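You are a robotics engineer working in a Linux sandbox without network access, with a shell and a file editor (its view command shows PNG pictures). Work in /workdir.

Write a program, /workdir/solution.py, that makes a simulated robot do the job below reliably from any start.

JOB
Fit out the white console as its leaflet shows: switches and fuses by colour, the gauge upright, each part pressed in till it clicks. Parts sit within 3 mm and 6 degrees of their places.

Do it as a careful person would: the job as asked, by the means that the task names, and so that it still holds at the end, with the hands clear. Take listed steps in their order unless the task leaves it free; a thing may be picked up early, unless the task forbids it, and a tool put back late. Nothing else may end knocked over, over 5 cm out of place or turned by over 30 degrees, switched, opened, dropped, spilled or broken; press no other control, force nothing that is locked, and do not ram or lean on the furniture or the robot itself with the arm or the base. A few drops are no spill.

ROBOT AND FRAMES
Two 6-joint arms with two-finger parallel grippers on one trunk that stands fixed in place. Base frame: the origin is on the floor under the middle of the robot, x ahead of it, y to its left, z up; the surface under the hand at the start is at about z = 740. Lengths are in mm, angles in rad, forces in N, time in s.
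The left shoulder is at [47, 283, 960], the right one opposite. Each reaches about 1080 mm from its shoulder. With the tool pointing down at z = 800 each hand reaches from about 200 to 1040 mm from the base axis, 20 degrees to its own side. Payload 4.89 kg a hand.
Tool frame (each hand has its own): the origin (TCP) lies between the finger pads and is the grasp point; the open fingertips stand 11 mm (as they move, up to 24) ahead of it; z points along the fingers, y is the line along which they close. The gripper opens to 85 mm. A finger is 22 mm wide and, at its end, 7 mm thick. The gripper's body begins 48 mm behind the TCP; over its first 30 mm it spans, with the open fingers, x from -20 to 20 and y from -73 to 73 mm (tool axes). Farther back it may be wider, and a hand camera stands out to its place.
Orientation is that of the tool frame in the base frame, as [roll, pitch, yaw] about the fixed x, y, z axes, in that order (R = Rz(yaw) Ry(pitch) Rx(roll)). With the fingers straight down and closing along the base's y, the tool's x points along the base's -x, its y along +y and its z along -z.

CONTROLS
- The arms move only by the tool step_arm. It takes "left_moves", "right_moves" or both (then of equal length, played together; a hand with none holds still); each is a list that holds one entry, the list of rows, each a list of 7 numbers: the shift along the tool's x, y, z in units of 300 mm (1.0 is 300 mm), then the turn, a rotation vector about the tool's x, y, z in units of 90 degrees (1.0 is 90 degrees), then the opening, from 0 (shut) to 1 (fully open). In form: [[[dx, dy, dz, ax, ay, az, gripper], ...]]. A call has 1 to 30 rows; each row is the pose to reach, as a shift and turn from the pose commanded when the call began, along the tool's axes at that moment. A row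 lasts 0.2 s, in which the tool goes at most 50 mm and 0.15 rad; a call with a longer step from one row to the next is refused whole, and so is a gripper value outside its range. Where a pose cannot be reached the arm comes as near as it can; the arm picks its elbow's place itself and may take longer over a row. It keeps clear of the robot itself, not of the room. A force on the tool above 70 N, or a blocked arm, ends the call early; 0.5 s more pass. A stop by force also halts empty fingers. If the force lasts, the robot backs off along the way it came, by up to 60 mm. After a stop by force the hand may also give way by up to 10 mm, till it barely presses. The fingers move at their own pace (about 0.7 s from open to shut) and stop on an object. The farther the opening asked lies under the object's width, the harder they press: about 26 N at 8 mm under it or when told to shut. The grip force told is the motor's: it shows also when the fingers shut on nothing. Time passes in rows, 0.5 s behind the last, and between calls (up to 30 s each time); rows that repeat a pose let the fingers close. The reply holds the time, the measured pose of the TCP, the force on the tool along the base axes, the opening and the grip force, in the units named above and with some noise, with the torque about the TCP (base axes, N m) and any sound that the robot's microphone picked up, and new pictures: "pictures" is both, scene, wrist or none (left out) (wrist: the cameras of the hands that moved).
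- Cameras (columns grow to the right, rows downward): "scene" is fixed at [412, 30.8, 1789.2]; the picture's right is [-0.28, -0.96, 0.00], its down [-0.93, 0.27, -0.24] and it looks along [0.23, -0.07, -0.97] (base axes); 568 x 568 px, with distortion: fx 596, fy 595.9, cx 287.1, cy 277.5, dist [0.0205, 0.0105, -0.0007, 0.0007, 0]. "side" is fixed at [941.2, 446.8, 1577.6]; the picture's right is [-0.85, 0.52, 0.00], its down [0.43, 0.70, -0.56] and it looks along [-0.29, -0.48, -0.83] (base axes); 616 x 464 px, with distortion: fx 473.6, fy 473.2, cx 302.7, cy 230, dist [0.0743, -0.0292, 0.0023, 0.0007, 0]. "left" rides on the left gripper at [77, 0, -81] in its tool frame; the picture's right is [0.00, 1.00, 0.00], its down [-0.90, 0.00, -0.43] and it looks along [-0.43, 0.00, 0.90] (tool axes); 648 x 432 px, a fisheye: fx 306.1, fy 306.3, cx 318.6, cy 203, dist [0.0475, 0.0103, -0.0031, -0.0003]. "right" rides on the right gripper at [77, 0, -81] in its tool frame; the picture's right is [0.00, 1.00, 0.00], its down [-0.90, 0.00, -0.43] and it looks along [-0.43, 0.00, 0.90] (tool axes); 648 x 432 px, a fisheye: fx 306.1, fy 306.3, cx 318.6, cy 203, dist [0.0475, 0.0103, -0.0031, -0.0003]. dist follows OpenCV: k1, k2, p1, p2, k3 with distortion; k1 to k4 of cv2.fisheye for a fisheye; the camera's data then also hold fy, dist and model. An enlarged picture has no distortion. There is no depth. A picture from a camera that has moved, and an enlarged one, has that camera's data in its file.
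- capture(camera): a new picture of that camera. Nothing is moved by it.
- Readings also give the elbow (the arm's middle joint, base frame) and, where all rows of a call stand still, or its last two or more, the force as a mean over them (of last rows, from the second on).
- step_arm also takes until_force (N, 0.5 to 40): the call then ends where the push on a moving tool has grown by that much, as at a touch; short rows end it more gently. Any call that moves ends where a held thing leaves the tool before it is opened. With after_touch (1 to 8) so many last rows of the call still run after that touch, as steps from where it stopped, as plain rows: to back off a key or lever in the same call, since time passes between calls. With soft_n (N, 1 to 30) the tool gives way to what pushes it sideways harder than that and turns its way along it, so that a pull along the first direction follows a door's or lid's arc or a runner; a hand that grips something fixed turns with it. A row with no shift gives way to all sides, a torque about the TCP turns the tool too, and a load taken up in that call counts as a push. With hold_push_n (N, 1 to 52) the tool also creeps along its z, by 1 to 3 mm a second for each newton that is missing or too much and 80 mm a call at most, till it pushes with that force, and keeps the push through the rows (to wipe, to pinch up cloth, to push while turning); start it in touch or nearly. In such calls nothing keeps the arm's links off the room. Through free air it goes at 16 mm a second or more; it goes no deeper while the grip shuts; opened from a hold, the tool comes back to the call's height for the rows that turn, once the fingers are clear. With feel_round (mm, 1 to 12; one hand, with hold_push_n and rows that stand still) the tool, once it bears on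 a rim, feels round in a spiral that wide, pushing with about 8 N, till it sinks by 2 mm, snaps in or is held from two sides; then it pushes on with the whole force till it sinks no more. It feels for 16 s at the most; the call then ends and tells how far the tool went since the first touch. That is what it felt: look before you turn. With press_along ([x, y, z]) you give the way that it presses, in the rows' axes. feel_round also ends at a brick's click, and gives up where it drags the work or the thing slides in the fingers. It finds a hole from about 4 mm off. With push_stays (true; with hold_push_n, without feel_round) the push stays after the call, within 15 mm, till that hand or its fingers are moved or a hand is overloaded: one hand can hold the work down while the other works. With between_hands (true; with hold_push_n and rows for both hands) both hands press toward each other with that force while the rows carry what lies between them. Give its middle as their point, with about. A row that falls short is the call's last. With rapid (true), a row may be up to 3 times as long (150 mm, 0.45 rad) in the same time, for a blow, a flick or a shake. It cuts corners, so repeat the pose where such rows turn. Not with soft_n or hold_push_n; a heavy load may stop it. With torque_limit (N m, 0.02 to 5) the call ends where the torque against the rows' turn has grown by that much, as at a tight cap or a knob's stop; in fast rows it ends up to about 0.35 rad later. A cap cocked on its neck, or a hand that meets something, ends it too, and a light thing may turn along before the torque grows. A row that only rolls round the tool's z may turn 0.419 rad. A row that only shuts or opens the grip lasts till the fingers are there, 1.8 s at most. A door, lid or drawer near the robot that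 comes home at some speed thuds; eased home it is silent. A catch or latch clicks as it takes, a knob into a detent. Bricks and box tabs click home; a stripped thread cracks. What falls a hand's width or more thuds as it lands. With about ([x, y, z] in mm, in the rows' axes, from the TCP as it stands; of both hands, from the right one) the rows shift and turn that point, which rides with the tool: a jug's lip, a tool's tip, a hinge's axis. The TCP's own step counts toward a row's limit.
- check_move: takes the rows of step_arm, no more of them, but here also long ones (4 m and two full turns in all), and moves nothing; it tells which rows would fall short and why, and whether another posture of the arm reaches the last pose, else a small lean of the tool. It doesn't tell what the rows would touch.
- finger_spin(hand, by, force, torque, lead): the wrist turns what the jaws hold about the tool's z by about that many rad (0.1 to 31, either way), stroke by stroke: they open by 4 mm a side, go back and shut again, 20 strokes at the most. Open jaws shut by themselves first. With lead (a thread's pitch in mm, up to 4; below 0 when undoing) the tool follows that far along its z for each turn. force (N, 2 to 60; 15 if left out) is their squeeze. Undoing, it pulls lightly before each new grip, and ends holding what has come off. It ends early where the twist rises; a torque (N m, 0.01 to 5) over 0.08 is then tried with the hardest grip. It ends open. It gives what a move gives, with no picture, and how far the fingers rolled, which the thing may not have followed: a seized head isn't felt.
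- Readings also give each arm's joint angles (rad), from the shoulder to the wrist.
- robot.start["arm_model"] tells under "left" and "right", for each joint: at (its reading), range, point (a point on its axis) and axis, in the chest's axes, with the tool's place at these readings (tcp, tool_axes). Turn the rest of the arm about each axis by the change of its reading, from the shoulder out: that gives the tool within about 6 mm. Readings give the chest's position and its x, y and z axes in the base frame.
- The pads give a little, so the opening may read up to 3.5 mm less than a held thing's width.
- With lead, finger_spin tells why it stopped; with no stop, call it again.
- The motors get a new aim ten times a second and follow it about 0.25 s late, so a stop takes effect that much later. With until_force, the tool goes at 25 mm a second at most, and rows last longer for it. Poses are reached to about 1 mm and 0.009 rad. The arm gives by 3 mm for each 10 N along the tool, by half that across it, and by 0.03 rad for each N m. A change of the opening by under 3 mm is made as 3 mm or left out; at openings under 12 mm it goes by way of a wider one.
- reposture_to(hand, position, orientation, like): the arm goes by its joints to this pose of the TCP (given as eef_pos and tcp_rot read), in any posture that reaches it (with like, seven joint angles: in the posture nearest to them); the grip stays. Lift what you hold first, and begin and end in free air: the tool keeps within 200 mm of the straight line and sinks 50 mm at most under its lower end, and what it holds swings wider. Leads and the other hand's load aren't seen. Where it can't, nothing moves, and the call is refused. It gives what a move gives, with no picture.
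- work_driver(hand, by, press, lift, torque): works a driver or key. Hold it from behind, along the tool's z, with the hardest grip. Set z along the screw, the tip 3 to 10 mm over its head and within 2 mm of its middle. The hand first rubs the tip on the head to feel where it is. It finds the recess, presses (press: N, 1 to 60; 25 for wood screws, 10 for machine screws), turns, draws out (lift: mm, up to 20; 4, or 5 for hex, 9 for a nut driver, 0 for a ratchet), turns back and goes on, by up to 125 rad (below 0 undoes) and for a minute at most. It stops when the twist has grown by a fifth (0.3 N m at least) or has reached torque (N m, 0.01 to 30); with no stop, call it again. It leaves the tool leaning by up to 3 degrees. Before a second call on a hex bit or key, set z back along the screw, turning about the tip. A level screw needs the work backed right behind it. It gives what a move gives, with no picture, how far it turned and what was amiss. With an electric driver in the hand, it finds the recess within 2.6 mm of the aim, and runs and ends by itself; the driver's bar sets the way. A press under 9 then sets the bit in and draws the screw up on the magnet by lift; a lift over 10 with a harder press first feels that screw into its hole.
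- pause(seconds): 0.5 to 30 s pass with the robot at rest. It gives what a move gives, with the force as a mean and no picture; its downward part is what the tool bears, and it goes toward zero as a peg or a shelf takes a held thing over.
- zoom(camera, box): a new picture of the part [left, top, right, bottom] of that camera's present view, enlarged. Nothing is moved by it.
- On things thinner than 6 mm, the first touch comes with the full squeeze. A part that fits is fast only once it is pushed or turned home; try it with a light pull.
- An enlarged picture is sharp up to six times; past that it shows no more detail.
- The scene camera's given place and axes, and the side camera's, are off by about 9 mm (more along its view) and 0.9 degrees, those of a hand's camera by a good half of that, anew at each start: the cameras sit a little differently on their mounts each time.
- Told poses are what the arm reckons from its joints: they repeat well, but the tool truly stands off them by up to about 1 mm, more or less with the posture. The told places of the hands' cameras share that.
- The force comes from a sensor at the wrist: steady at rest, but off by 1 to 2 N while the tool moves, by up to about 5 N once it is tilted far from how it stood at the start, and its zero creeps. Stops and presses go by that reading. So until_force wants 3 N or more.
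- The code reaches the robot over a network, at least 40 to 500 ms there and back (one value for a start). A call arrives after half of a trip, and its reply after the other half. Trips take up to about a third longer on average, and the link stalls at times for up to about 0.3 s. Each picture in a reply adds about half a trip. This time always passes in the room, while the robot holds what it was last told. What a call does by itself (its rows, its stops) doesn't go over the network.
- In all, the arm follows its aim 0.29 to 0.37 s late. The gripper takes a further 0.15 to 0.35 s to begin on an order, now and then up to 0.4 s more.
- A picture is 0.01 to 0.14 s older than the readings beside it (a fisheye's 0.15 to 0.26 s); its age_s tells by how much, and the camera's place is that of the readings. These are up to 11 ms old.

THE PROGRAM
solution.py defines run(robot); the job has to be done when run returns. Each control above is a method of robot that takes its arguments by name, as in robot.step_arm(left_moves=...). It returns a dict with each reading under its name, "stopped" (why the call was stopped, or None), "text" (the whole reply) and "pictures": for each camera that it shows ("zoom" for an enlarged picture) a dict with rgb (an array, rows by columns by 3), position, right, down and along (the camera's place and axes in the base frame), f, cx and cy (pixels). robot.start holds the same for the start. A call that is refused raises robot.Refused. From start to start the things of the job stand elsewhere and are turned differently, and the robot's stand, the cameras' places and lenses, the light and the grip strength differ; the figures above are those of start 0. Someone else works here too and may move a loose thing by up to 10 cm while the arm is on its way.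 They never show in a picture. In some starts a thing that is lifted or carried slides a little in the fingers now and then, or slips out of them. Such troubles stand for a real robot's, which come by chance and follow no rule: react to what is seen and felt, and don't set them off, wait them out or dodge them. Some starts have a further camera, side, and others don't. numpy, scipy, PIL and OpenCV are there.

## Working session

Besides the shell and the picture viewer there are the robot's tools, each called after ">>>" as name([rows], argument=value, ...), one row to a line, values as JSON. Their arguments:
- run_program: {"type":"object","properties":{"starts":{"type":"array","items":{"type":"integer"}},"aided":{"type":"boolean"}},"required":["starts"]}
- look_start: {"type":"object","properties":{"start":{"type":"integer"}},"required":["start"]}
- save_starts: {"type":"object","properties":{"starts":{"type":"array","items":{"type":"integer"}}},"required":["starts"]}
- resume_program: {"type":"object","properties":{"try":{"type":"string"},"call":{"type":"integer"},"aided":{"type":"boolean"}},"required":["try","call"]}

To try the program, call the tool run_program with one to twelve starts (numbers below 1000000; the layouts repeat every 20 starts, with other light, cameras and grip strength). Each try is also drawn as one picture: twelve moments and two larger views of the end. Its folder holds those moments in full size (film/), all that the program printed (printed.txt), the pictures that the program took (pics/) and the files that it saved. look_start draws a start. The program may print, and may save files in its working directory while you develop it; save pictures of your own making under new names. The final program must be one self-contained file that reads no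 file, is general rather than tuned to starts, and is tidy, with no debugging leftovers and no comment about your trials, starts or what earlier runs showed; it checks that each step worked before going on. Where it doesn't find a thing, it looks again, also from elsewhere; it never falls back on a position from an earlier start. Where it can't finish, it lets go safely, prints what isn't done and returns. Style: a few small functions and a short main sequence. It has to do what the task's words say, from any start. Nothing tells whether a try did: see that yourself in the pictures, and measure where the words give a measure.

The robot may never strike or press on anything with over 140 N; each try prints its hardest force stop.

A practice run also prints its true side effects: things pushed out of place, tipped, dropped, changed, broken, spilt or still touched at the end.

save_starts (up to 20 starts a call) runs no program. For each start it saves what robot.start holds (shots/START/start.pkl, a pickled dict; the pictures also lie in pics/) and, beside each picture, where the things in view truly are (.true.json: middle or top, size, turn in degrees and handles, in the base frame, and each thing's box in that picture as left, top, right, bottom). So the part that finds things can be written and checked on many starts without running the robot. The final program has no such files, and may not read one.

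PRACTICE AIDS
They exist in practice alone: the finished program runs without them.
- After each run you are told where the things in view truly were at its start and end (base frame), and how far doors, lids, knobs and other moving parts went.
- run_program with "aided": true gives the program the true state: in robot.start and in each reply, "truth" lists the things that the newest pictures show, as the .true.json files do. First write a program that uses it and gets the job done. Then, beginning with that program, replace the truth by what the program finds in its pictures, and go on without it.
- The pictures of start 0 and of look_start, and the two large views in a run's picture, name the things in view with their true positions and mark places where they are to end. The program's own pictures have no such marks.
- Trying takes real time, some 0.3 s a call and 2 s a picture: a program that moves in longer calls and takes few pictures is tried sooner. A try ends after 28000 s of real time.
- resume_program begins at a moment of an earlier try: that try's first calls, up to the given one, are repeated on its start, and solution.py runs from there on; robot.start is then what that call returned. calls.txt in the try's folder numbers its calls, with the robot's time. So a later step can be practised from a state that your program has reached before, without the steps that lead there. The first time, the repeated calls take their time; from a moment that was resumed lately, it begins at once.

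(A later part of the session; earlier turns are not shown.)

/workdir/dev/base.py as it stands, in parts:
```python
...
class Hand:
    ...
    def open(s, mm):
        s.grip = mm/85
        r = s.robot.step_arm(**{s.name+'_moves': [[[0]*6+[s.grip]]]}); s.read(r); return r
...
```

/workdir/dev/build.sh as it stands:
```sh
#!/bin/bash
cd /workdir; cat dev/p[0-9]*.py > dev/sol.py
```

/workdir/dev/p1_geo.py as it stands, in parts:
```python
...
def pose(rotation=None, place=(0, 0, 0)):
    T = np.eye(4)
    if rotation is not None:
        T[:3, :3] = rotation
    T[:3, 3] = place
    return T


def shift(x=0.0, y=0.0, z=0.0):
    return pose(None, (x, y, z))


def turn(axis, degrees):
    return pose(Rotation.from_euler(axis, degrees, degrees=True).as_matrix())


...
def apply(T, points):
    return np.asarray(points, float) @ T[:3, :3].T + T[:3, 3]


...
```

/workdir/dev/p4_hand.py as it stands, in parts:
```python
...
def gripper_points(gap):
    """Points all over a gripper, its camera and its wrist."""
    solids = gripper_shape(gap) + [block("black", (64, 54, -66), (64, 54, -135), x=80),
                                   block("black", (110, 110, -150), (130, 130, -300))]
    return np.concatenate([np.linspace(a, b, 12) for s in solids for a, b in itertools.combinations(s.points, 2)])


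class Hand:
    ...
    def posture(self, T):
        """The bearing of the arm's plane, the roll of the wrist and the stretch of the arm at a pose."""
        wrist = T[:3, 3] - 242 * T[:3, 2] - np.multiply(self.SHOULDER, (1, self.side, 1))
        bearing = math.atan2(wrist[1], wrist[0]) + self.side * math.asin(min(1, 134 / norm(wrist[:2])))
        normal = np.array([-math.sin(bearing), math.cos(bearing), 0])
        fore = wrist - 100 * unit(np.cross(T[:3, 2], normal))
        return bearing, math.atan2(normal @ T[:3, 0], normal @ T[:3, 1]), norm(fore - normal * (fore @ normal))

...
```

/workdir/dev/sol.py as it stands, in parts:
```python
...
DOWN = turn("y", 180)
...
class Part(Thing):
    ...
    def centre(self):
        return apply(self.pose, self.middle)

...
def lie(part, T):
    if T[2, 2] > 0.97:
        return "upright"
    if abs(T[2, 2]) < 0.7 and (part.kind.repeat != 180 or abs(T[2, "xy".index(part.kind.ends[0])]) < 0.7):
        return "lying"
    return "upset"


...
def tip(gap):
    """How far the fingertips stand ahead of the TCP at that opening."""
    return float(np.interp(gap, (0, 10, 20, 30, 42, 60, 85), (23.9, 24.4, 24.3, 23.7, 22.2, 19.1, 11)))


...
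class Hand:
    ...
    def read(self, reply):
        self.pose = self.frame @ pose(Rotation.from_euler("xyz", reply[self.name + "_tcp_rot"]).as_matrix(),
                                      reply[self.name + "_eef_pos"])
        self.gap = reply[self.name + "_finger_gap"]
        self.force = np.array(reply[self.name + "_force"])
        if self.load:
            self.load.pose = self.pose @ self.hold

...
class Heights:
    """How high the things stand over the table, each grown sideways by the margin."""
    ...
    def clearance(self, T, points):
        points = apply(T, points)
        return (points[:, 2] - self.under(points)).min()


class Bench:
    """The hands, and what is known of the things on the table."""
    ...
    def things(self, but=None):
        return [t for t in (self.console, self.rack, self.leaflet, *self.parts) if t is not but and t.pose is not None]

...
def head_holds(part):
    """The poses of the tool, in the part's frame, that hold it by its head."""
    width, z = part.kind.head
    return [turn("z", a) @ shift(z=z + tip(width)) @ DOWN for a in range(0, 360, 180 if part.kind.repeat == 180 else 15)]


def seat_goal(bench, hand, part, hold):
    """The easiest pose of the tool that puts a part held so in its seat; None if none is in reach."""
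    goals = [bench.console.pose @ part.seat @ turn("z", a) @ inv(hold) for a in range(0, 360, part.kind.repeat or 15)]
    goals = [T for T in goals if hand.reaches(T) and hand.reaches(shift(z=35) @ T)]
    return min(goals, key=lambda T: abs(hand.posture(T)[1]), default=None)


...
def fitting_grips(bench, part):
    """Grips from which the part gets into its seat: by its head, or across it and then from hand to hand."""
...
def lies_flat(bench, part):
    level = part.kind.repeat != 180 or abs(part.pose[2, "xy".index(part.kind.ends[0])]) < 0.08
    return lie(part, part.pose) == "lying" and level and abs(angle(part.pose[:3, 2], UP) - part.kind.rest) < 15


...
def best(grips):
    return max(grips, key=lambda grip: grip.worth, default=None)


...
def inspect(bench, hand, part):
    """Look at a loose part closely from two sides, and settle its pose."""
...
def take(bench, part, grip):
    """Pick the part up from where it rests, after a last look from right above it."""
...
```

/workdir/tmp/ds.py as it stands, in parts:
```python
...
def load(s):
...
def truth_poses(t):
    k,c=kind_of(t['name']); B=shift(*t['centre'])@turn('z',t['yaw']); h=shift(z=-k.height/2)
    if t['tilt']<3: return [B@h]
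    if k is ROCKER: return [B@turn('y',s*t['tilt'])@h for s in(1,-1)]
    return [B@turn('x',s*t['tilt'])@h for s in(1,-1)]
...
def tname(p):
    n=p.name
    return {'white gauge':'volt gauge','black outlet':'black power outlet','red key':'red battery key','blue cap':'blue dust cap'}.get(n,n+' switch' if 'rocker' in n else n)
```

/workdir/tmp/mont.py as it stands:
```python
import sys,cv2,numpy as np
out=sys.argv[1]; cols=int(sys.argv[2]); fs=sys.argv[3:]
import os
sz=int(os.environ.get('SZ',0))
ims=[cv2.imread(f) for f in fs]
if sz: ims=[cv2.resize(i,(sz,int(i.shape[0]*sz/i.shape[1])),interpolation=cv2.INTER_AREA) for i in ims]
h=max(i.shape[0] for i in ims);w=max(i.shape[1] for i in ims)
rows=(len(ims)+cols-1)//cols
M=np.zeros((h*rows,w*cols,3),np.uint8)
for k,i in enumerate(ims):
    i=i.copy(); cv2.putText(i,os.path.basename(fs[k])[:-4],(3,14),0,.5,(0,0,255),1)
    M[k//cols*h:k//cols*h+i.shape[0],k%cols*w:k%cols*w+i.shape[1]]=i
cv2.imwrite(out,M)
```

```bash
cd /workdir; cat dev/p6_plan.py dev/p7_handle.py dev/t1.py
```

```text
# ---------------------------------------------------------------- planning grips

@dataclass
class Grip:
    hand: Hand
    pose: np.ndarray
    width: float
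    opening: float
    worth: float = 0


def head_holds(part):
    """The poses of the tool, in the part's frame, that hold it by its head."""
    width, z = part.kind.head
    return [turn("z", a) @ shift(z=z + tip(width)) @ DOWN for a in range(0, 360, 180 if part.kind.repeat == 180 else 15)]


def seat_goal(bench, hand, part, hold):
    """The easiest pose of the tool that puts a part held so in its seat; None if none is in reach."""
    goals = [bench.console.pose @ part.seat @ turn("z", a) @ inv(hold) for a in range(0, 360, part.kind.repeat or 15)]
    goals = [T for T in goals if hand.reaches(T) and hand.reaches(shift(z=35) @ T)]
    return min(goals, key=lambda T: abs(hand.posture(T)[1]), default=None)


def with_room(hand, T, width, heights):
    """The grip with the widest opening for which the fingers have room there, or None."""
    for margin in (5, 3.5, 2.5):
        opening = max(width + 2 * margin, 12)
        if hand.reaches(T) and heights.clearance(T, gripper_points(round(opening))) > -0.6:
            _, roll, stretch = hand.posture(T)
            return Grip(hand, T, width, opening, margin - abs(roll) - stretch / 100)


def fitting_grips(bench, part):
    """Grips from which the part gets into its seat: by its head, or across it and then from hand to hand."""
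    heights, kind, grips = Heights(bench.things(part), bench.table, 1), part.kind, []
    for hand in bench.hands:
        if lie(part, part.pose) == "upright":
            grips += [with_room(hand, part.pose @ T, kind.head[0], heights) for T in head_holds(part)
                      if seat_goal(bench, hand, part, inv(T)) is not None]
        elif lies_flat(bench, part) and seat_goal(bench, hand.other, part, inv(head_holds(part)[0])) is not None:
            _, width, edge = kind.ends
            x, y, _ = apply(part.pose, (0, 0, edge))
            z = apply(part.pose, part.points)[:, 2].min() + (0 if kind is FUSE else 2) + tip(width)
            heading = math.degrees(math.atan2(part.pose[1, 2], part.pose[0, 2]))
            grips.append(with_room(hand, shift(x, y, z) @ turn("z", heading) @ DOWN @ shift(11), width, heights))
    return [grip for grip in grips if grip]


def lies_flat(bench, part):
    level = part.kind.repeat != 180 or abs(part.pose[2, "xy".index(part.kind.ends[0])]) < 0.08
    return lie(part, part.pose) == "lying" and level and abs(angle(part.pose[:3, 2], UP) - part.kind.rest) < 15


def bite(part, T, opening):
    """How well pads at that pose hold the part (1 is well), and its width and middle between them."""
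    x, y, z = apply(inv(T) @ part.pose, part.filling).T
    between = (abs(x) < 11) & (z < tip(opening))
    if not between.any():
        return 0, 0, 0
    low, high = y[between].min(), y[between].max()
    sides = [between & (abs(y - end) < 1.3) for end in (low, high)]
    facing = min(x[s].max() for s in sides) - max(x[s].min() for s in sides)
    depth = min(tip(opening) - z[s].min() for s in sides)
    return min(facing / 9, depth / 4, 1), high - low, (low + high) / 2


def lifting_grips(bench, part):
    """Any grips that lift the part."""
    heights, grips = Heights(bench.things(part), bench.table, 1), []
    top = apply(part.pose, part.points)[:, 2].max()
    axes = [(a, name) for a, name in zip(part.pose[:3, :3].T, "xyz") if abs(a[2]) < 0.6]
    ways = [(math.degrees(math.atan2(a[1], a[0])) + t, name) for a, name in axes for t in (90, -90)]
    if part.kind.repeat != 180 and abs(part.pose[2, 2]) > 0.9:
        ways = [(a, "x") for a in range(0, 360, 30)]
    for hand, (heading, name), offset in itertools.product(bench.hands, ways, (0, 4, -4, 7, -7, 10, -10, 13, -13)):
        T = shift(*part.centre[:2], max(top - 25, bench.table) + 24) @ turn("z", heading) @ DOWN @ shift(offset)
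        T = T if hand.reaches(T) else hand.leaned(T, part.centre)
        _, width, middle = bite(part, T, 20)
        for margin in (4, 2) if hand.reaches(T) and angle(T[:3, 2], -UP) < 17 else ():
            opening, at = max(width + 2 * margin, 12), T @ shift(y=middle)
            at = shift(z=max(0, (0 if part.kind is FUSE else 2) - heights.clearance(at, gripper_points(round(opening))))) @ at
            hold, held, _ = bite(part, at, opening)
            if hold > 0.3:
                worth = 10 * hold + 3 * (name == part.kind.ends[0]) - 3 * (name == "z") + margin / 2 - abs(offset) / 8
                grips.append(Grip(hand, at, held, opening, worth - hand.posture(at)[2] / 200 - abs(hand.posture(at)[1]) / 3))
    return grips


def best(grips):
    return max(grips, key=lambda grip: grip.worth, default=None)


# ---------------------------------------------------------------- handling the parts

def inspect(bench, hand, part):
    """Look at a loose part closely from two sides, and settle its pose."""
    things, point = bench.things(part), part.centre
    heights, corners, views = Heights(bench.things(), bench.table, 8), apply(part.pose, part.filling[::7]), []
    bearing = math.degrees(hand.posture(shift(*point) @ DOWN)[0])

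    def worth(T):
        eye = (T @ hand.mount)[:3, 3]
        seen = np.mean(first_met(things, eye, unit(corners - eye))[1] > norm(corners - eye, axis=1) - 1)
        return seen - abs(hand.posture(T)[1] - hand.posture(hand.aim)[1]) / 12 - angle(T[:3, 2], -UP) / 100

    bench.park(hand.other)
    hand.opening = 60
    for slant in (2, 30):
        stances = [hand.stance(point, bearing + a, slant, d) for a in range(-135, 136, 45) for d in (195, 240)]
        stances = [T for T in stances if hand.reaches(T) and heights.clearance(T, gripper_points(60)) > 12]
        if stances:
            bench.travel(hand, max(stances, key=worth))
            views.append(hand.look(point, 65))
    found = search(part, views, things, bench.table, bench.within)
    fit, part.pose = settle(part, [part.pose] + [T for _, T in found[:4]], views, things, bench.table)
    if fit < 0.55:
        part.pose = None
        raise Setback("it is not where it was seen")


def close_on(hand, part, grip):
    hand.grip(0)
    if not max(grip.width - 5, 0.7) < hand.gap < grip.width + 3:
        raise Setback(f"the fingers stopped at {hand.gap:.1f} mm instead of {grip.width:.1f} mm")
    x, _, z = (inv(hand.pose) @ grip.pose)[:3, 3]
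    hand.load, hand.hold, hand.width = part, shift(x, 0, z) @ inv(grip.pose) @ part.pose, hand.gap


def take(bench, part, grip):
    """Pick the part up from where it rests, after a last look from right above it."""
    hand, things = grip.hand, bench.things(part)
    bench.park(hand.other)
    hand.opening = grip.opening
    bench.travel(hand, shift(z=55) @ grip.pose)
    view = hand.look(part.centre, 45)
    seen = refine(part, part.pose, [view], things, ON_TOP)
    if quality(part, seen, [view], things) < 0.5:
        raise Setback("it is no longer where it was")
    grip.pose, part.pose = seen @ inv(part.pose) @ grip.pose, seen
    if norm((grip.pose - hand.aim)[:2, 3]) > 1.5:
        hand.move(shift(z=40) @ grip.pose)
    lands = part.kind is FUSE and lie(part, part.pose) != "upright"
    hand.feel(shift(z=-2 * lands) @ grip.pose, 4, 7)
    if hand.pose[2, 3] > grip.pose[2, 3] + (1.8 if lands else 3):
        raise Setback("the fingers met something on the way down")
    close_on(hand, part, grip)


def check_hold(bench, hand, radius=45):
    """See how the part sits in the fingers; gives the view."""
    part, things = hand.load, bench.things(hand.load)
    if abs(hand.gap - hand.width) > max(1.5, hand.width / 10):
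        raise Setback("it slipped from the fingers")
    view = hand.look(part.centre, radius)
    seen = refine(part, part.pose, [view], things, IN_HAND, hand.pose[:3, :3])
    if quality(part, seen, [view], things) < 0.5:
        raise Setback("it has shifted in the fingers")
    part.pose, hand.hold = seen, inv(hand.pose) @ seen
    return view


def over_spot(hand, spot, heading, lean):
    """The pose with the held part's middle on the spot, and the fingers leaning toward the other arm."""
    T = turn("x", -hand.side * lean) @ turn("z", heading) @ DOWN
    return shift(*spot - apply(T @ hand.hold, hand.load.middle)) @ T


def hand_over(bench, giver):
    """Offer the part's head to the other hand, and let that take it."""
    taker, part = giver.other, giver.load
    width, heights = part.kind.head[0], Heights(bench.things(part), bench.table + 25, 8)
    offer = over_spot(giver, bench.free_spot() + 60 * UP, -90 * giver.side, angle(giver.hold[:3, 2], -UP) / 2)
    holds = [T for T in head_holds(part) if seat_goal(bench, taker, part, inv(T)) is not None]
    if part.kind.repeat != 180:
        holds = [T for T in holds if abs((giver.hold @ T)[1, 1]) < 0.15]
    holds = [T for T in holds if taker.reaches(offer @ giver.hold @ T)]
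    if not holds:
        raise Setback("the other hand cannot take it")
    hold = max(holds, key=lambda T: (offer @ giver.hold @ T)[:3, 0] @ (-0.5, 0, 1))
    room = min(heights.clearance(offer, gripper_points(40)), heights.clearance(offer @ giver.hold @ hold, gripper_points(50)))
    bench.travel(giver, shift(z=max(0, 12 - room)) @ offer)
    check_hold(bench, giver)
    taker.opening, views = width + 10, []
    bench.travel(taker, part.pose @ hold @ shift(-60, 0, -110))
    for back in (shift(-60, 0, -50), shift(0, 0, -35)):
        taker.move(part.pose @ hold @ back)
        views.append(taker.look(part.centre, 40))
    seen = refine(part, part.pose, views, bench.things(part), (2, 2, 2, 0.02, 0.02, 0.02))
    if quality(part, seen, views, bench.things(part)) < 0.5:
        raise Setback("the other hand does not see it where it should be")
    grip = Grip(taker, seen @ hold, width, taker.opening)
    if taker.feel(grip.pose, 4, 5)["stopped"]:
        raise Setback("the other hand met something on its way to it")
    part.pose = seen
    close_on(taker, part, grip)
    giver.load = None
    giver.grip(giver.gap + 12)
    giver.move(giver.aim @ shift(z=-60))
    bench.park(giver)
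    return taker


def seat_shift(bench, part, view):
    """How far the part's seat is seen to be off the place where it was reckoned."""
    holes = [s for s in bench.console.solids if s.paint == "black" and norm(s.points.mean(0)[:2] - part.seat[:2, 3]) < 70]
    mark = part.host or Thing(holes, bench.console.pose)
    seen = refine(mark, mark.pose, [view], bench.things(mark), (1, 1, 0.01, 1e-4, 1e-4, 0.002), reaches=(2.5, 1.5, 1))
    return seen @ inv(mark.pose)


def insert(bench, hand):
    """Set the held part in its seat and press it in; tells whether it clicked."""
    part, stem = hand.load, hand.load.kind.stem
    bench.travel(hand, shift(z=stem + 14) @ seat_goal(bench, hand, part, hand.hold))
    view = check_hold(bench, hand, 70)
    goal = seat_goal(bench, hand, part, hand.hold)
    if goal is None:
        raise Setback("it has turned in the fingers")
    goal = seat_shift(bench, part, view) @ goal
    hand.move(shift(z=stem + 4) @ goal)
    texts = [hand.feel(shift(z=-3) @ goal, 5, 30)["text"]]
    print("   first stop", (hand.pose - goal)[:3, 3], hand.force, "click" in texts[-1])
    if hand.pose[2, 3] > goal[2, 3] + stem - 3:
        reply = hand.send([hand.aim] * 3, hold_push_n=12, feel_round=4)
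        print("   round", reply["text"][-300:])
    for force in (15, 30):
        reply = hand.feel(shift(z=-16) @ hand.aim, force, 16)
        texts.append(reply["text"])
        print("   press", force, (hand.pose - goal)[:3, 3], hand.force, "click" in texts[-1], reply["stopped"])
    hand.load = None
    hand.grip(max(hand.gap + 9, 13))
    hand.move(shift(z=45) @ hand.aim)
    part.pose = bench.console.pose @ part.seat if part.kind.repeat == 0 else goal @ hand.hold
    return any("click" in text for text in texts)
import sys,pickle,time,traceback; sys.path.insert(0,'/workdir/dev')
import sol
from sol import *
np.set_printoptions(precision=2, suppress=True, linewidth=200)
def tname(p):
    n=p.name
    return {'white gauge':'volt gauge','black outlet':'black power outlet','red key':'red battery key','blue cap':'blue dust cap'}.get(n,n+' switch' if 'rocker' in n else n)
q0=sol.quality
def run(robot):
    bench=Bench(robot); t0=time.time(); get_ready(bench); print('ready',time.time()-t0,bench.console.pose[:3,3],bench.hands[1].frame[:3,3])
    P={p.name:p for p in bench.parts}
    def qq(*a):
        q=q0(*a); fr=sys._getframe(1).f_code.co_name
        if fr in('take','check_hold','hand_over'): print('   q',fr,round(q,2),untwist(inv(a[0].pose@shift(*a[0].middle))@a[1]@shift(*a[0].middle)))
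        return q
    sol.quality=qq
    for n in ['yellow fuse','blue rocker','white rocker','white gauge','black outlet','orange horn button','grey battery switch','red key','blue cap']:
        p=P[n]; print(n,lie(p,p.pose))
        try:
            inspect(bench,best(fitting_grips(bench,p)).hand,p)
            g=best(fitting_grips(bench,p)); up=lie(p,p.pose)=='upright'
            take(bench,p,g); h=g.hand; print('   gap',h.gap,g.width,(h.pose-g.pose)[:3,3])
            if not up: h=hand_over(bench,h); print('   gap',h.gap)
            insert(bench,h); p.fitted=True
            t=[t for t in robot.capture(camera=h.name)['truth'] if t['name']==tname(p)]
            print('   truth',t and t[0],'seat',p.centre)
        except Exception: traceback.print_exc(file=sys.stdout); break
    print(time.time()-t0)
```

```bash
cd /workdir; cat tmp/ds.py; ls runs shots; cat shots/0/pics/*scene.true.json 2>/dev/null | head -c 1500; ls shots/0 shots/0/pics; cat runs/008_start20/printed.txt
```

```text
import sys,pickle,glob,types
sys.path.insert(0,'/workdir/dev')
from sol import *
np.set_printoptions(precision=2, suppress=True, linewidth=200)
def load(s):
    d=pickle.load(open(glob.glob(f'/workdir/runs/00[67]_start{s}/data.pkl')[0],'rb'))
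    H={n:types.SimpleNamespace(name=n,console=c,mount=m,white=w,side=1 if n=='left' else -1) for n,(c,m,w) in d['hands'].items()}
    for n,h in H.items():
        h.other=H['left' if n=='right' else 'right']
        h.gripper=(lambda h=h: Thing(gripper_shape(round(h.gap)),h.pose))
    def mk(v):
        p=dict(v['pic']);p['rgb']=cv2.imdecode(p['rgb'],1);h=H[v['hand']];h.pose=v['tool'];h.gap=v['gap'];h.other.pose=shift(430,-430*h.side,1000)@DOWN;h.other.gap=85
        V=View(p,h);V.name=v.get('name');return V
    for k in('cal','survey','close'): d[k]=[mk(v) for v in d[k]]
    d['H']=H; d['T']={t['name']:t for t in d['truth']}
    return d
STARTS=[21,23,25,26,27,29,31,32,34,35,37,38]
def mont(ims,cols,out,sz=None):
    ims=[np.clip(i,0,255).astype(np.uint8) for i in ims]
    if sz: ims=[cv2.resize(i,(sz,sz*i.shape[0]//i.shape[1]),interpolation=cv2.INTER_AREA) for i in ims]
    h=max(i.shape[0] for i in ims);w=max(i.shape[1] for i in ims)
    M=np.zeros((h*((len(ims)+cols-1)//cols),w*cols,3),np.uint8)
    for k,i in enumerate(ims): M[k//cols*h:k//cols*h+i.shape[0],k%cols*w:k%cols*w+i.shape[1]]=i
    cv2.imwrite(out,M[...,::-1])
KINDS={'fuse':FUSE,'rocker':ROCKER,'gauge':GAUGE,'outlet':OUTLET,'horn':HORN,'battery switch':BATTERY,'key':KEY,'cap':CAP}
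def kind_of(n):
    k=[v for w,v in KINDS.items() if w in n][0]
    c=n.split()[0]; return k,('white' if c=='volt' else c)
def truth_poses(t):
    k,c=kind_of(t['name']); B=shift(*t['centre'])@turn('z',t['yaw']); h=shift(z=-k.height/2)
    if t['tilt']<3: return [B@h]
    if k is ROCKER: return [B@turn('y',s*t['tilt'])@h for s in(1,-1)]
    return [B@turn('x',s*t['tilt'])@h for s in(1,-1)]
def render(solids,T,v):
    eye=apply(inv(T),v.camera[:3,3]); lab=np.full(v.rgb.shape[:2],-1,np.int16)
    for i in sorted(range(len(solids)),key=lambda i:-abs(solids[i].points[:,2].mean()-eye[2])):
        u=v.pixels(apply(T,solids[i].points)); cv2.fillConvexPoly(lab,cv2.convexHull((u*8).astype(np.int32)),i,shift=3)
    return lab

def tname(p):
    n=p.name
    return {'white gauge':'volt gauge','black outlet':'black power outlet','red key':'red battery key','blue cap':'blue dust cap'}.get(n,n+' switch' if 'rocker' in n else n)
runs:
002_start0
003_start0
004_start0
005_start0
006_start21
006_start23
007_start25
007_start26
007_start27
007_start29
007_start31
007_start32
007_start34
007_start35
007_start37
007_start38
008_start20

shots:
0
1
10
11
12
13
14
15
16
17
18
19
2
3
4
5
6
7
8
9
{"time_s": 0.0, "things": [{"name": "green rocker switch", "centre": [745.0, 123.0, 757.0], "size": [24.0, 42.0, 34.0], "yaw": -64.0, "tilt": 0, "foot_top_z": [740.0, 774.0], "box": [174, 240, 199, 267]}, {"name": "white rocker switch", "centre": [553.0, 119.0, 752.0], "size": [24.0, 42.0, 34.0], "yaw": -56.0, "tilt": 84, "foot_top_z": [738.0, 765.0], "box": [201, 343, 229, 372]}, {"name": "red rocker switch", "centre": [704.0, 188.0, 757.0], "size": [24.0, 42.0, 34.0], "yaw": -77.0, "tilt": 0, "foot_top_z": [740.0, 774.0], "box": [144, 271, 168, 298]}, {"name": "blue rocker switch", "centre": [630.0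, 218.0, 757.0], "size": [24.0, 42.0, 34.0], "yaw": -99.0, "tilt": 0, "foot_top_z": [740.0, 774.0], "box": [140, 317, 157, 342]}, {"name": "yellow rocker switch", "centre": [700.0, 278.0, 752.0], "size": [24.0, 42.0, 34.0], "yaw": 160.0, "tilt": 84, "foot_top_z": [738.0, 765.0], "box": [94, 291, 122, 312]}, {"name": "red fuse", "centre": [900.0, 235.0, 742.0], "size": [19.0, 5.0, 19.0], "yaw": 70.0, "tilt": 87, "foot_top_z": [739.0, 745.0], "box": [106, 189, 117, 200]}, {"name": "purple fuse", "centre": [887.0, 88.0, 742.0], "size": [19.0, 5.0, 19.0], "yaw": 180.0, "tilt": 87, "foot_top_z": [739.0, 745.0], "box": [183, 176, 195, 187]}, {"name": "blue fuse", "centre": [789.0, 216.0, 748.0], "size": [19.0, 5.0, 19.0], "yaw": 76.0, "tilt": 87, "foot_top_z": [745.0, 751.0], "box": [127, 241, 138, 251]}, {"name": "yellow fuse", "centre": [761.0, 292.0, 742.0], "size": [19.0, 5.0, 19.0]shots/0:
pics
start.pkl

shots/0/pics:
000_left.json
000_left.png
000_left.true.json
000_right.json
000_right.png
000_right.true.json
000_scene.json
000_scene.png
000_scene.true.json
000_side.json
000_side.png
000_side.true.json
ready 54.226337909698486 [729.75 -66.01 780.3 ] [ 0.89  2.73 -0.06]
yellow fuse lying
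Traceback (most recent call last):
  File "solution.py", line 20, in run
    inspect(bench,best(fitting_grips(bench,p)).hand,p)
                  ^^^^^^^^^^^^^^^^^^^^^^^^^^^^^^^^^
AttributeError: 'NoneType' object has no attribute 'hand'
54.25038552284241
```

```bash
cd /workdir; cat > tmp/fb.py <<'E'
import json
from ds import *
class FakeRobot:
    def __init__(s,L): s.start=pickle.load(open(f'/workdir/shots/{L}/start.pkl','rb'))
def bench_of(L,sign=0):
    b=Bench(FakeRobot(L)); T={}
    for f in glob.glob(f'/workdir/shots/{L}/pics/*.true.json'):
        for t in json.load(open(f))['things']: T[t['name']]=t
    b.T=T
    c=[t for n,t in T.items() if 'console' in n][0]
    b.console.pose=shift(c['centre'][0]-6,c['centre'][1],780)@turn('z',-90)
    b.rack.pose=b.console.pose@shift(-270,82,-20); b.leaflet.pose=b.console.pose@shift(0,170,-40)
    for p in b.parts:
        if tname(p) in T:
            P=truth_poses(T[tname(p)]); p.pose=P[min(sign,len(P)-1)]
    return b
if __name__=='__main__':
    b=bench_of(0); print(list(b.T)); print([ (t['name'],t['centre'],t['size'],t['yaw']) for t in b.T.values() if 'console' in t['name'] or 'rack' in t['name'] or 'leaf' in t['name']])
    p=[p for p in b.parts if p.name=='yellow fuse'][0]
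    print(lie(p,p.pose),lies_flat(b,p),[seat_goal(b,h,p,inv(head_holds(p)[0])) is not None for h in b.hands])
    H=Heights(b.things(p),b.table,1); kind=p.kind
    _, width, edge = kind.ends
    x, y, _ = apply(p.pose, (0, 0, edge))
    z = apply(p.pose, p.points)[:, 2].min() + tip(width); print(apply(p.pose, p.points)[:, 2].min())
    heading = math.degrees(math.atan2(p.pose[1, 2], p.pose[0, 2]))
    T=shift(x, y, z) @ turn("z", heading) @ DOWN @ shift(11)
    print(heading,[h.posture(T) for h in b.hands],[H.clearance(T,gripper_points(g)) for g in (29,26,24)])
E
cd tmp; python fb.py
```

```text
Traceback (most recent call last):
  File "/workdir/tmp/fb.py", line 18, in <module>
    b=bench_of(0); print(list(b.T)); print([ (t['name'],t['centre'],t['size'],t['yaw']) for t in b.T.values() if 'console' in t['name'] or 'rack' in t['name'] or 'leaf' in t['name']])
  File "/workdir/tmp/fb.py", line 10, in bench_of
    c=[t for n,t in T.items() if 'console' in n][0]
      ~~~~~~~~~~~~~~~~~~~~~~~~~~~~~~~~~~~~~~~~~~^^^
IndexError: list index out of range
```

```bash
cd /workdir; python - <<'E'
import json,glob
for f in sorted(glob.glob('shots/0/pics/*scene.true.json')):
    d=json.load(open(f)); print(d.keys())
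    for t in d['things']: print({k:v for k,v in t.items() if k!='box'})
E
```

```text
dict_keys(['time_s', 'things'])
{'name': 'green rocker switch', 'centre': [745.0, 123.0, 757.0], 'size': [24.0, 42.0, 34.0], 'yaw': -64.0, 'tilt': 0, 'foot_top_z': [740.0, 774.0]}
{'name': 'white rocker switch', 'centre': [553.0, 119.0, 752.0], 'size': [24.0, 42.0, 34.0], 'yaw': -56.0, 'tilt': 84, 'foot_top_z': [738.0, 765.0]}
{'name': 'red rocker switch', 'centre': [704.0, 188.0, 757.0], 'size': [24.0, 42.0, 34.0], 'yaw': -77.0, 'tilt': 0, 'foot_top_z': [740.0, 774.0]}
{'name': 'blue rocker switch', 'centre': [630.0, 218.0, 757.0], 'size': [24.0, 42.0, 34.0], 'yaw': -99.0, 'tilt': 0, 'foot_top_z': [740.0, 774.0]}
{'name': 'yellow rocker switch', 'centre': [700.0, 278.0, 752.0], 'size': [24.0, 42.0, 34.0], 'yaw': 160.0, 'tilt': 84, 'foot_top_z': [738.0, 765.0]}
{'name': 'red fuse', 'centre': [900.0, 235.0, 742.0], 'size': [19.0, 5.0, 19.0], 'yaw': 70.0, 'tilt': 87, 'foot_top_z': [739.0, 745.0]}
{'name': 'purple fuse', 'centre': [887.0, 88.0, 742.0], 'size': [19.0, 5.0, 19.0], 'yaw': 180.0, 'tilt': 87, 'foot_top_z': [739.0, 745.0]}
{'name': 'blue fuse', 'centre': [789.0, 216.0, 748.0], 'size': [19.0, 5.0, 19.0], 'yaw': 76.0, 'tilt': 87, 'foot_top_z': [745.0, 751.0]}
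{'name': 'yellow fuse', 'centre': [761.0, 292.0, 742.0], 'size': [19.0, 5.0, 19.0], 'yaw': -159.0, 'tilt': 87, 'foot_top_z': [739.0, 745.0]}
{'name': 'green fuse', 'centre': [854.0, 198.0, 742.0], 'size': [19.0, 5.0, 19.0], 'yaw': -97.0, 'tilt': 87, 'foot_top_z': [739.0, 745.0]}
{'name': 'volt gauge', 'centre': [870.0, -290.0, 755.0], 'size': [37.0, 37.0, 31.0], 'yaw': 113.0, 'tilt': 0, 'foot_top_z': [740.0, 771.0]}
{'name': 'black power outlet', 'centre': [575.0, -270.0, 756.0], 'size': [36.0, 34.0, 32.0], 'yaw': 51.0, 'tilt': 0, 'foot_top_z': [740.0, 772.0]}
{'name': 'blue dust cap', 'centre': [588.0, -170.0, 750.0], 'size': [27.0, 27.0, 20.0], 'yaw': -175.0, 'tilt': 0, 'foot_top_z': [740.0, 759.0]}
{'name': 'orange horn button', 'centre': [558.0, -19.0, 757.0], 'size': [35.0, 35.0, 35.0], 'yaw': 128.0, 'tilt': 0, 'foot_top_z': [740.0, 775.0]}
{'name': 'grey battery switch', 'centre': [794.0, -454.0, 763.0], 'size': [48.0, 48.0, 47.0], 'yaw': 57.0, 'tilt': 0, 'foot_top_z': [740.0, 787.0]}
{'name': 'red battery key', 'centre': [594.0, -433.0, 748.0], 'size': [34.0, 18.0, 35.0], 'yaw': -50.0, 'tilt': 109, 'foot_top_z': [734.0, 762.0]}
```

```bash
cd /workdir/tmp; sed -i "s/    c=\[t for n,t in T.items() if 'console' in n\]\[0\]/    c=dict(centre=(735.75,-66))/" fb.py; sed -i "s/print(list(b.T)); print(\[ (t.*$//" fb.py; python fb.py
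```

```text
lying True [True, True]
739.845733061762
111.0 [(-0.0036778826779283458, -1.9409933523916343, np.float64(606.5544352205894)), (0.6497372340722358, -1.28757823564147, np.float64(887.5395293977215))] [np.float64(-5.6002669382380645), np.float64(0.2197330617618718), np.float64(0.09973306176198093)]
```

```bash
cd /workdir; git mv dev/p35_find.py dev/p3b_find.py 2>/dev/null || mv dev/p35_find.py dev/p3x_find.py; LC_ALL=C; ls dev; python - <<'E'
s=open('dev/t1.py').read()
s=s.replace("inspect(bench,best(fitting_grips(bench,p)).hand,p)","inspect(bench,bench.hands[int(p.centre[1]<0)],p)")
s=s.replace("            take(bench","            if not g: print('no grip'); continue\n            take(bench")
s=s.replace("['yellow fuse',","['yellow fuse','purple fuse',")
open('dev/t1.py','w').write(s)
E
printf '#!/bin/bash\ncd /workdir; export LC_ALL=C; cat dev/p[0-9]*.py > dev/sol.py\n' > dev/build.sh; dev/build.sh; grep -n "^# ------" dev/sol.py; cp dev/t1.py solution.py
```

```text
__pycache__
base.py
build.sh
e1.py
e2.py
e3.py
e4.py
p0_head.py
p1_geo.py
p2_parts.py
p3_view.py
p3x_find.py
p4_hand.py
p5_bench.py
p6_plan.py
p7_handle.py
sol.py
sol_old.py
t1.py
14:# ---------------------------------------------------------------- geometry
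134:# ---------------------------------------------------------------- the console and its parts
273:# ---------------------------------------------------------------- pictures
440:# ---------------------------------------------------------------- finding the parts
654:# ---------------------------------------------------------------- the hands
812:# ---------------------------------------------------------------- the bench
984:# ---------------------------------------------------------------- planning grips
1077:# ---------------------------------------------------------------- handling the parts
```

>>> run_program(starts=[20], aided=true)

```text
start 20: the program ran to its end; ended at 165 s after 72 calls; force stops 0; side effects: helm fuse3 is still touched; picture: runs/009_start20/film.png
truly, at the start (base frame, mm): green rocker switch middle [745.0, 123.0, 757.0], turned -64.0 degrees; white rocker switch middle [553.0, 119.0, 752.0], turned -56.0 degrees; red rocker switch middle [704.0, 188.0, 757.0], turned -77.0 degrees; blue rocker switch middle [630.0, 218.0, 757.0], turned -99.0 degrees; yellow rocker switch middle [700.0, 278.0, 752.0], turned 160.0 degrees; red fuse middle [900.0, 235.0, 742.0], turned 70.0 degrees; purple fuse middle [887.0, 88.0, 742.0], turned 180.0 degrees; blue fuse middle [789.0, 216.0, 748.0], turned 76.0 degrees; yellow fuse middle [761.0, 292.0, 742.0], turned -159.0 degrees; green fuse middle [854.0, 198.0, 742.0], turned -97.0 degrees; volt gauge middle [870.0, -290.0, 755.0], turned 113.0 degrees; black power outlet middle [575.0, -270.0, 756.0], turned 51.0 degrees; blue dust cap middle [588.0, -170.0, 750.0], turned -175.0 degrees; orange horn button middle [558.0, -19.0, 757.0], turned 128.0 degrees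; grey battery switch middle [794.0, -454.0, 763.0], turned 57.0 degrees; red battery key middle [594.0, -433.0, 748.0], turned -50.0 degrees
truly, at the end (base frame, mm): green rocker switch middle [745.0, 123.0, 757.0], turned -64.0 degrees; white rocker switch middle [553.0, 119.0, 752.0], turned -56.0 degrees; red rocker switch middle [704.0, 188.0, 757.0], turned -77.0 degrees; blue rocker switch middle [630.0, 218.0, 757.0], turned -99.0 degrees; yellow rocker switch middle [700.0, 278.0, 752.0], turned 160.0 degrees; red fuse middle [900.0, 235.0, 742.0], turned 70.0 degrees; purple fuse middle [887.0, 88.0, 742.0], turned 180.0 degrees; blue fuse middle [789.0, 216.0, 748.0], turned 76.0 degrees; yellow fuse middle [739.0, -76.0, 803.0], turned 90.0 degrees; green fuse middle [854.0, 198.0, 742.0], turned -97.0 degrees; volt gauge middle [870.0, -290.0, 755.0], turned 113.0 degrees; black power outlet middle [575.0, -270.0, 756.0], turned 51.0 degrees; blue dust cap middle [588.0, -170.0, 750.0], turned -175.0 degrees; orange horn button middle [558.0, -19.0, 757.0], turned 128.0 degrees; grey battery switch middle [794.0, -454.0, 763.0], turned 57.0 degrees; red battery key middle [594.0, -433.0, 748.0], turned -50.0 degrees
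ready 54.688215494155884 [729.75 -66.14 780.5 ] [ 1.2  -0.08 -0.58]
yellow fuse lying
   q take 0.51 [ 0.6   0.03 -0.5   0.    0.01  0.  ]
   gap 18.4 18.6 [ 0.55 -0.83 -0.31]
   q check_hold 0.74 [ 0.05 -0.07  0.43  0.02 -0.   -0.  ]
   q hand_over 0.9 [ 0.19  0.36 -0.72  0.    0.01 -0.  ]
   gap 5.2
   q check_hold 0.23 [ 0.82 -0.01  0.17 -0.    0.    0.  ]
Traceback (most recent call last):
  File "solution.py", line 25, in run
    insert(bench,h); p.fitted=True
    ~~~~~~^^^^^^^^^
  File "/workdir/dev/sol.py", line 1199, in insert
    view = check_hold(bench, hand, 70)
  File "/workdir/dev/sol.py", line 1141, in check_hold
    raise Setback("it has shifted in the fingers")
sol.Setback: it has shifted in the fingers
82.10885715484619
```

```bash
cd /workdir; ls runs/009_start20/pics | grep png | tail -9; tail -28 runs/009_start20/calls.txt | cut -c1-170; SZ=400 python tmp/mont.py tmp/m.png 4 $(ls runs/009_start20/pics/*.png | tail -7)
```

```text
060_zoom.png
061_zoom.png
065_zoom.png
067_zoom.png
070_zoom.png
076_zoom.png
080_zoom.png
082_zoom.png
092_zoom.png
45 98.4 s step_arm
46 98.5 s zoom
47 98.6 s zoom
48 114.4 s step_arm
49 115.7 s step_arm
50 115.8 s zoom
51 117.7 s step_arm
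52 117.7 s zoom
53 123.3 s step_arm
54 123.4 s zoom
55 128.1 s step_arm
56 129.4 s step_arm
57 134.6 s step_arm
58 138.7 s step_arm
59 138.8 s zoom
60 142.1 s step_arm
61 143.6 s step_arm
62 143.7 s zoom
63 145.3 s step_arm
64 145.3 s zoom
65 149.3 s step_arm
66 150.8 s step_arm
67 152.1 s step_arm
68 153.6 s step_arm
69 158.4 s step_arm
70 163.5 s step_arm
71 164.7 s step_arm
72 164.7 s zoom
```

View /workdir/tmp/m.png

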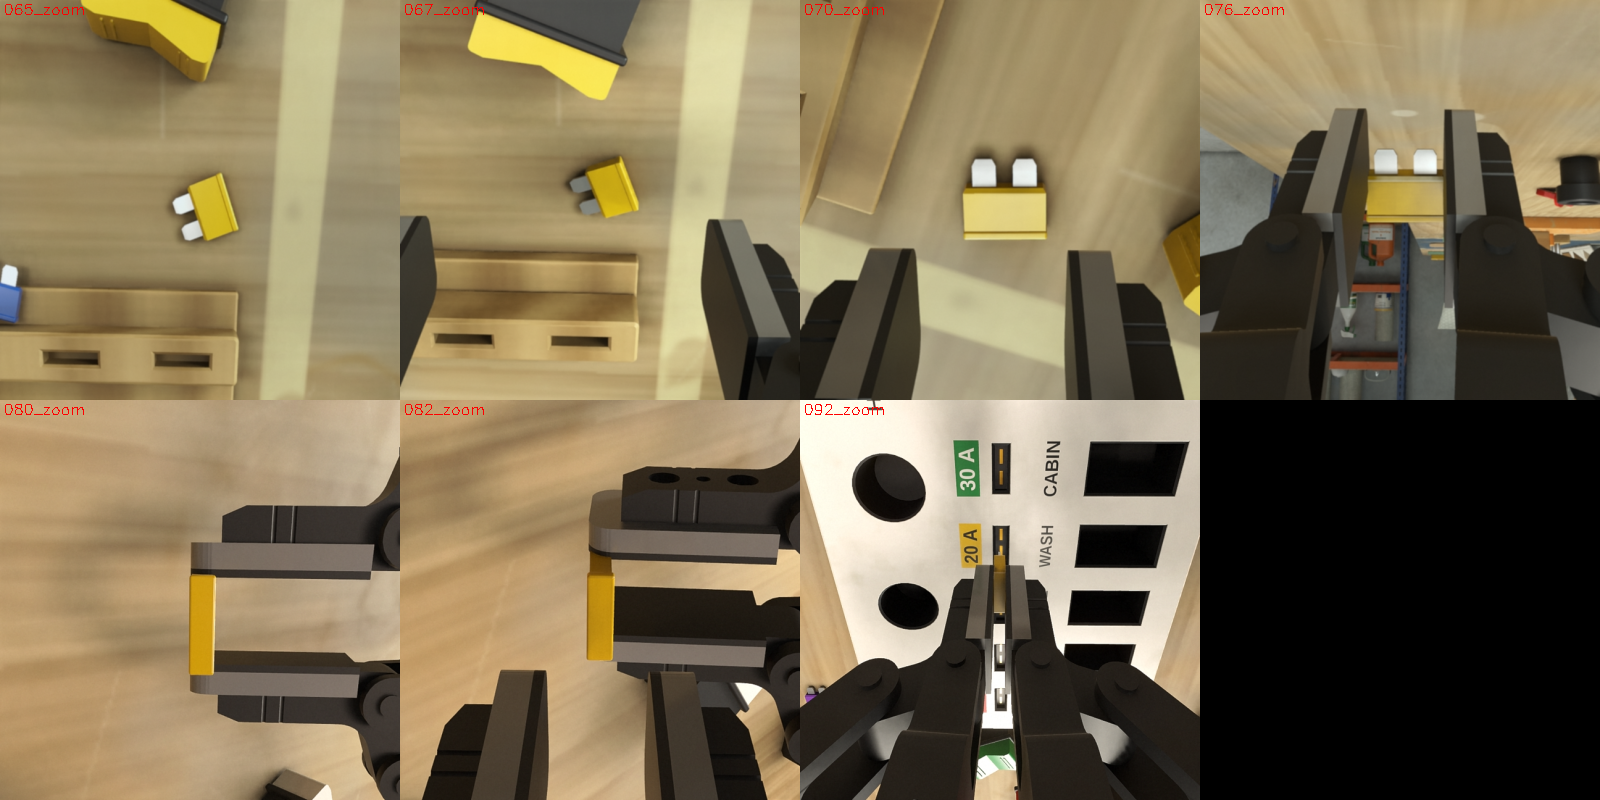

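```bash
cd /workdir; python - <<'E'
import cv2
i=cv2.imread('runs/009_start20/pics/092_zoom.png'); print(i.shape)
h=i.shape[0]
c=i[int(h*.08):int(h*.68),int(h*.3):int(h*.7)]
cv2.imwrite('tmp/m.png',cv2.resize(c,None,fx=2.4,fy=2.4,interpolation=cv2.INTER_CUBIC))
E
```

```text
(648, 648, 3)
```

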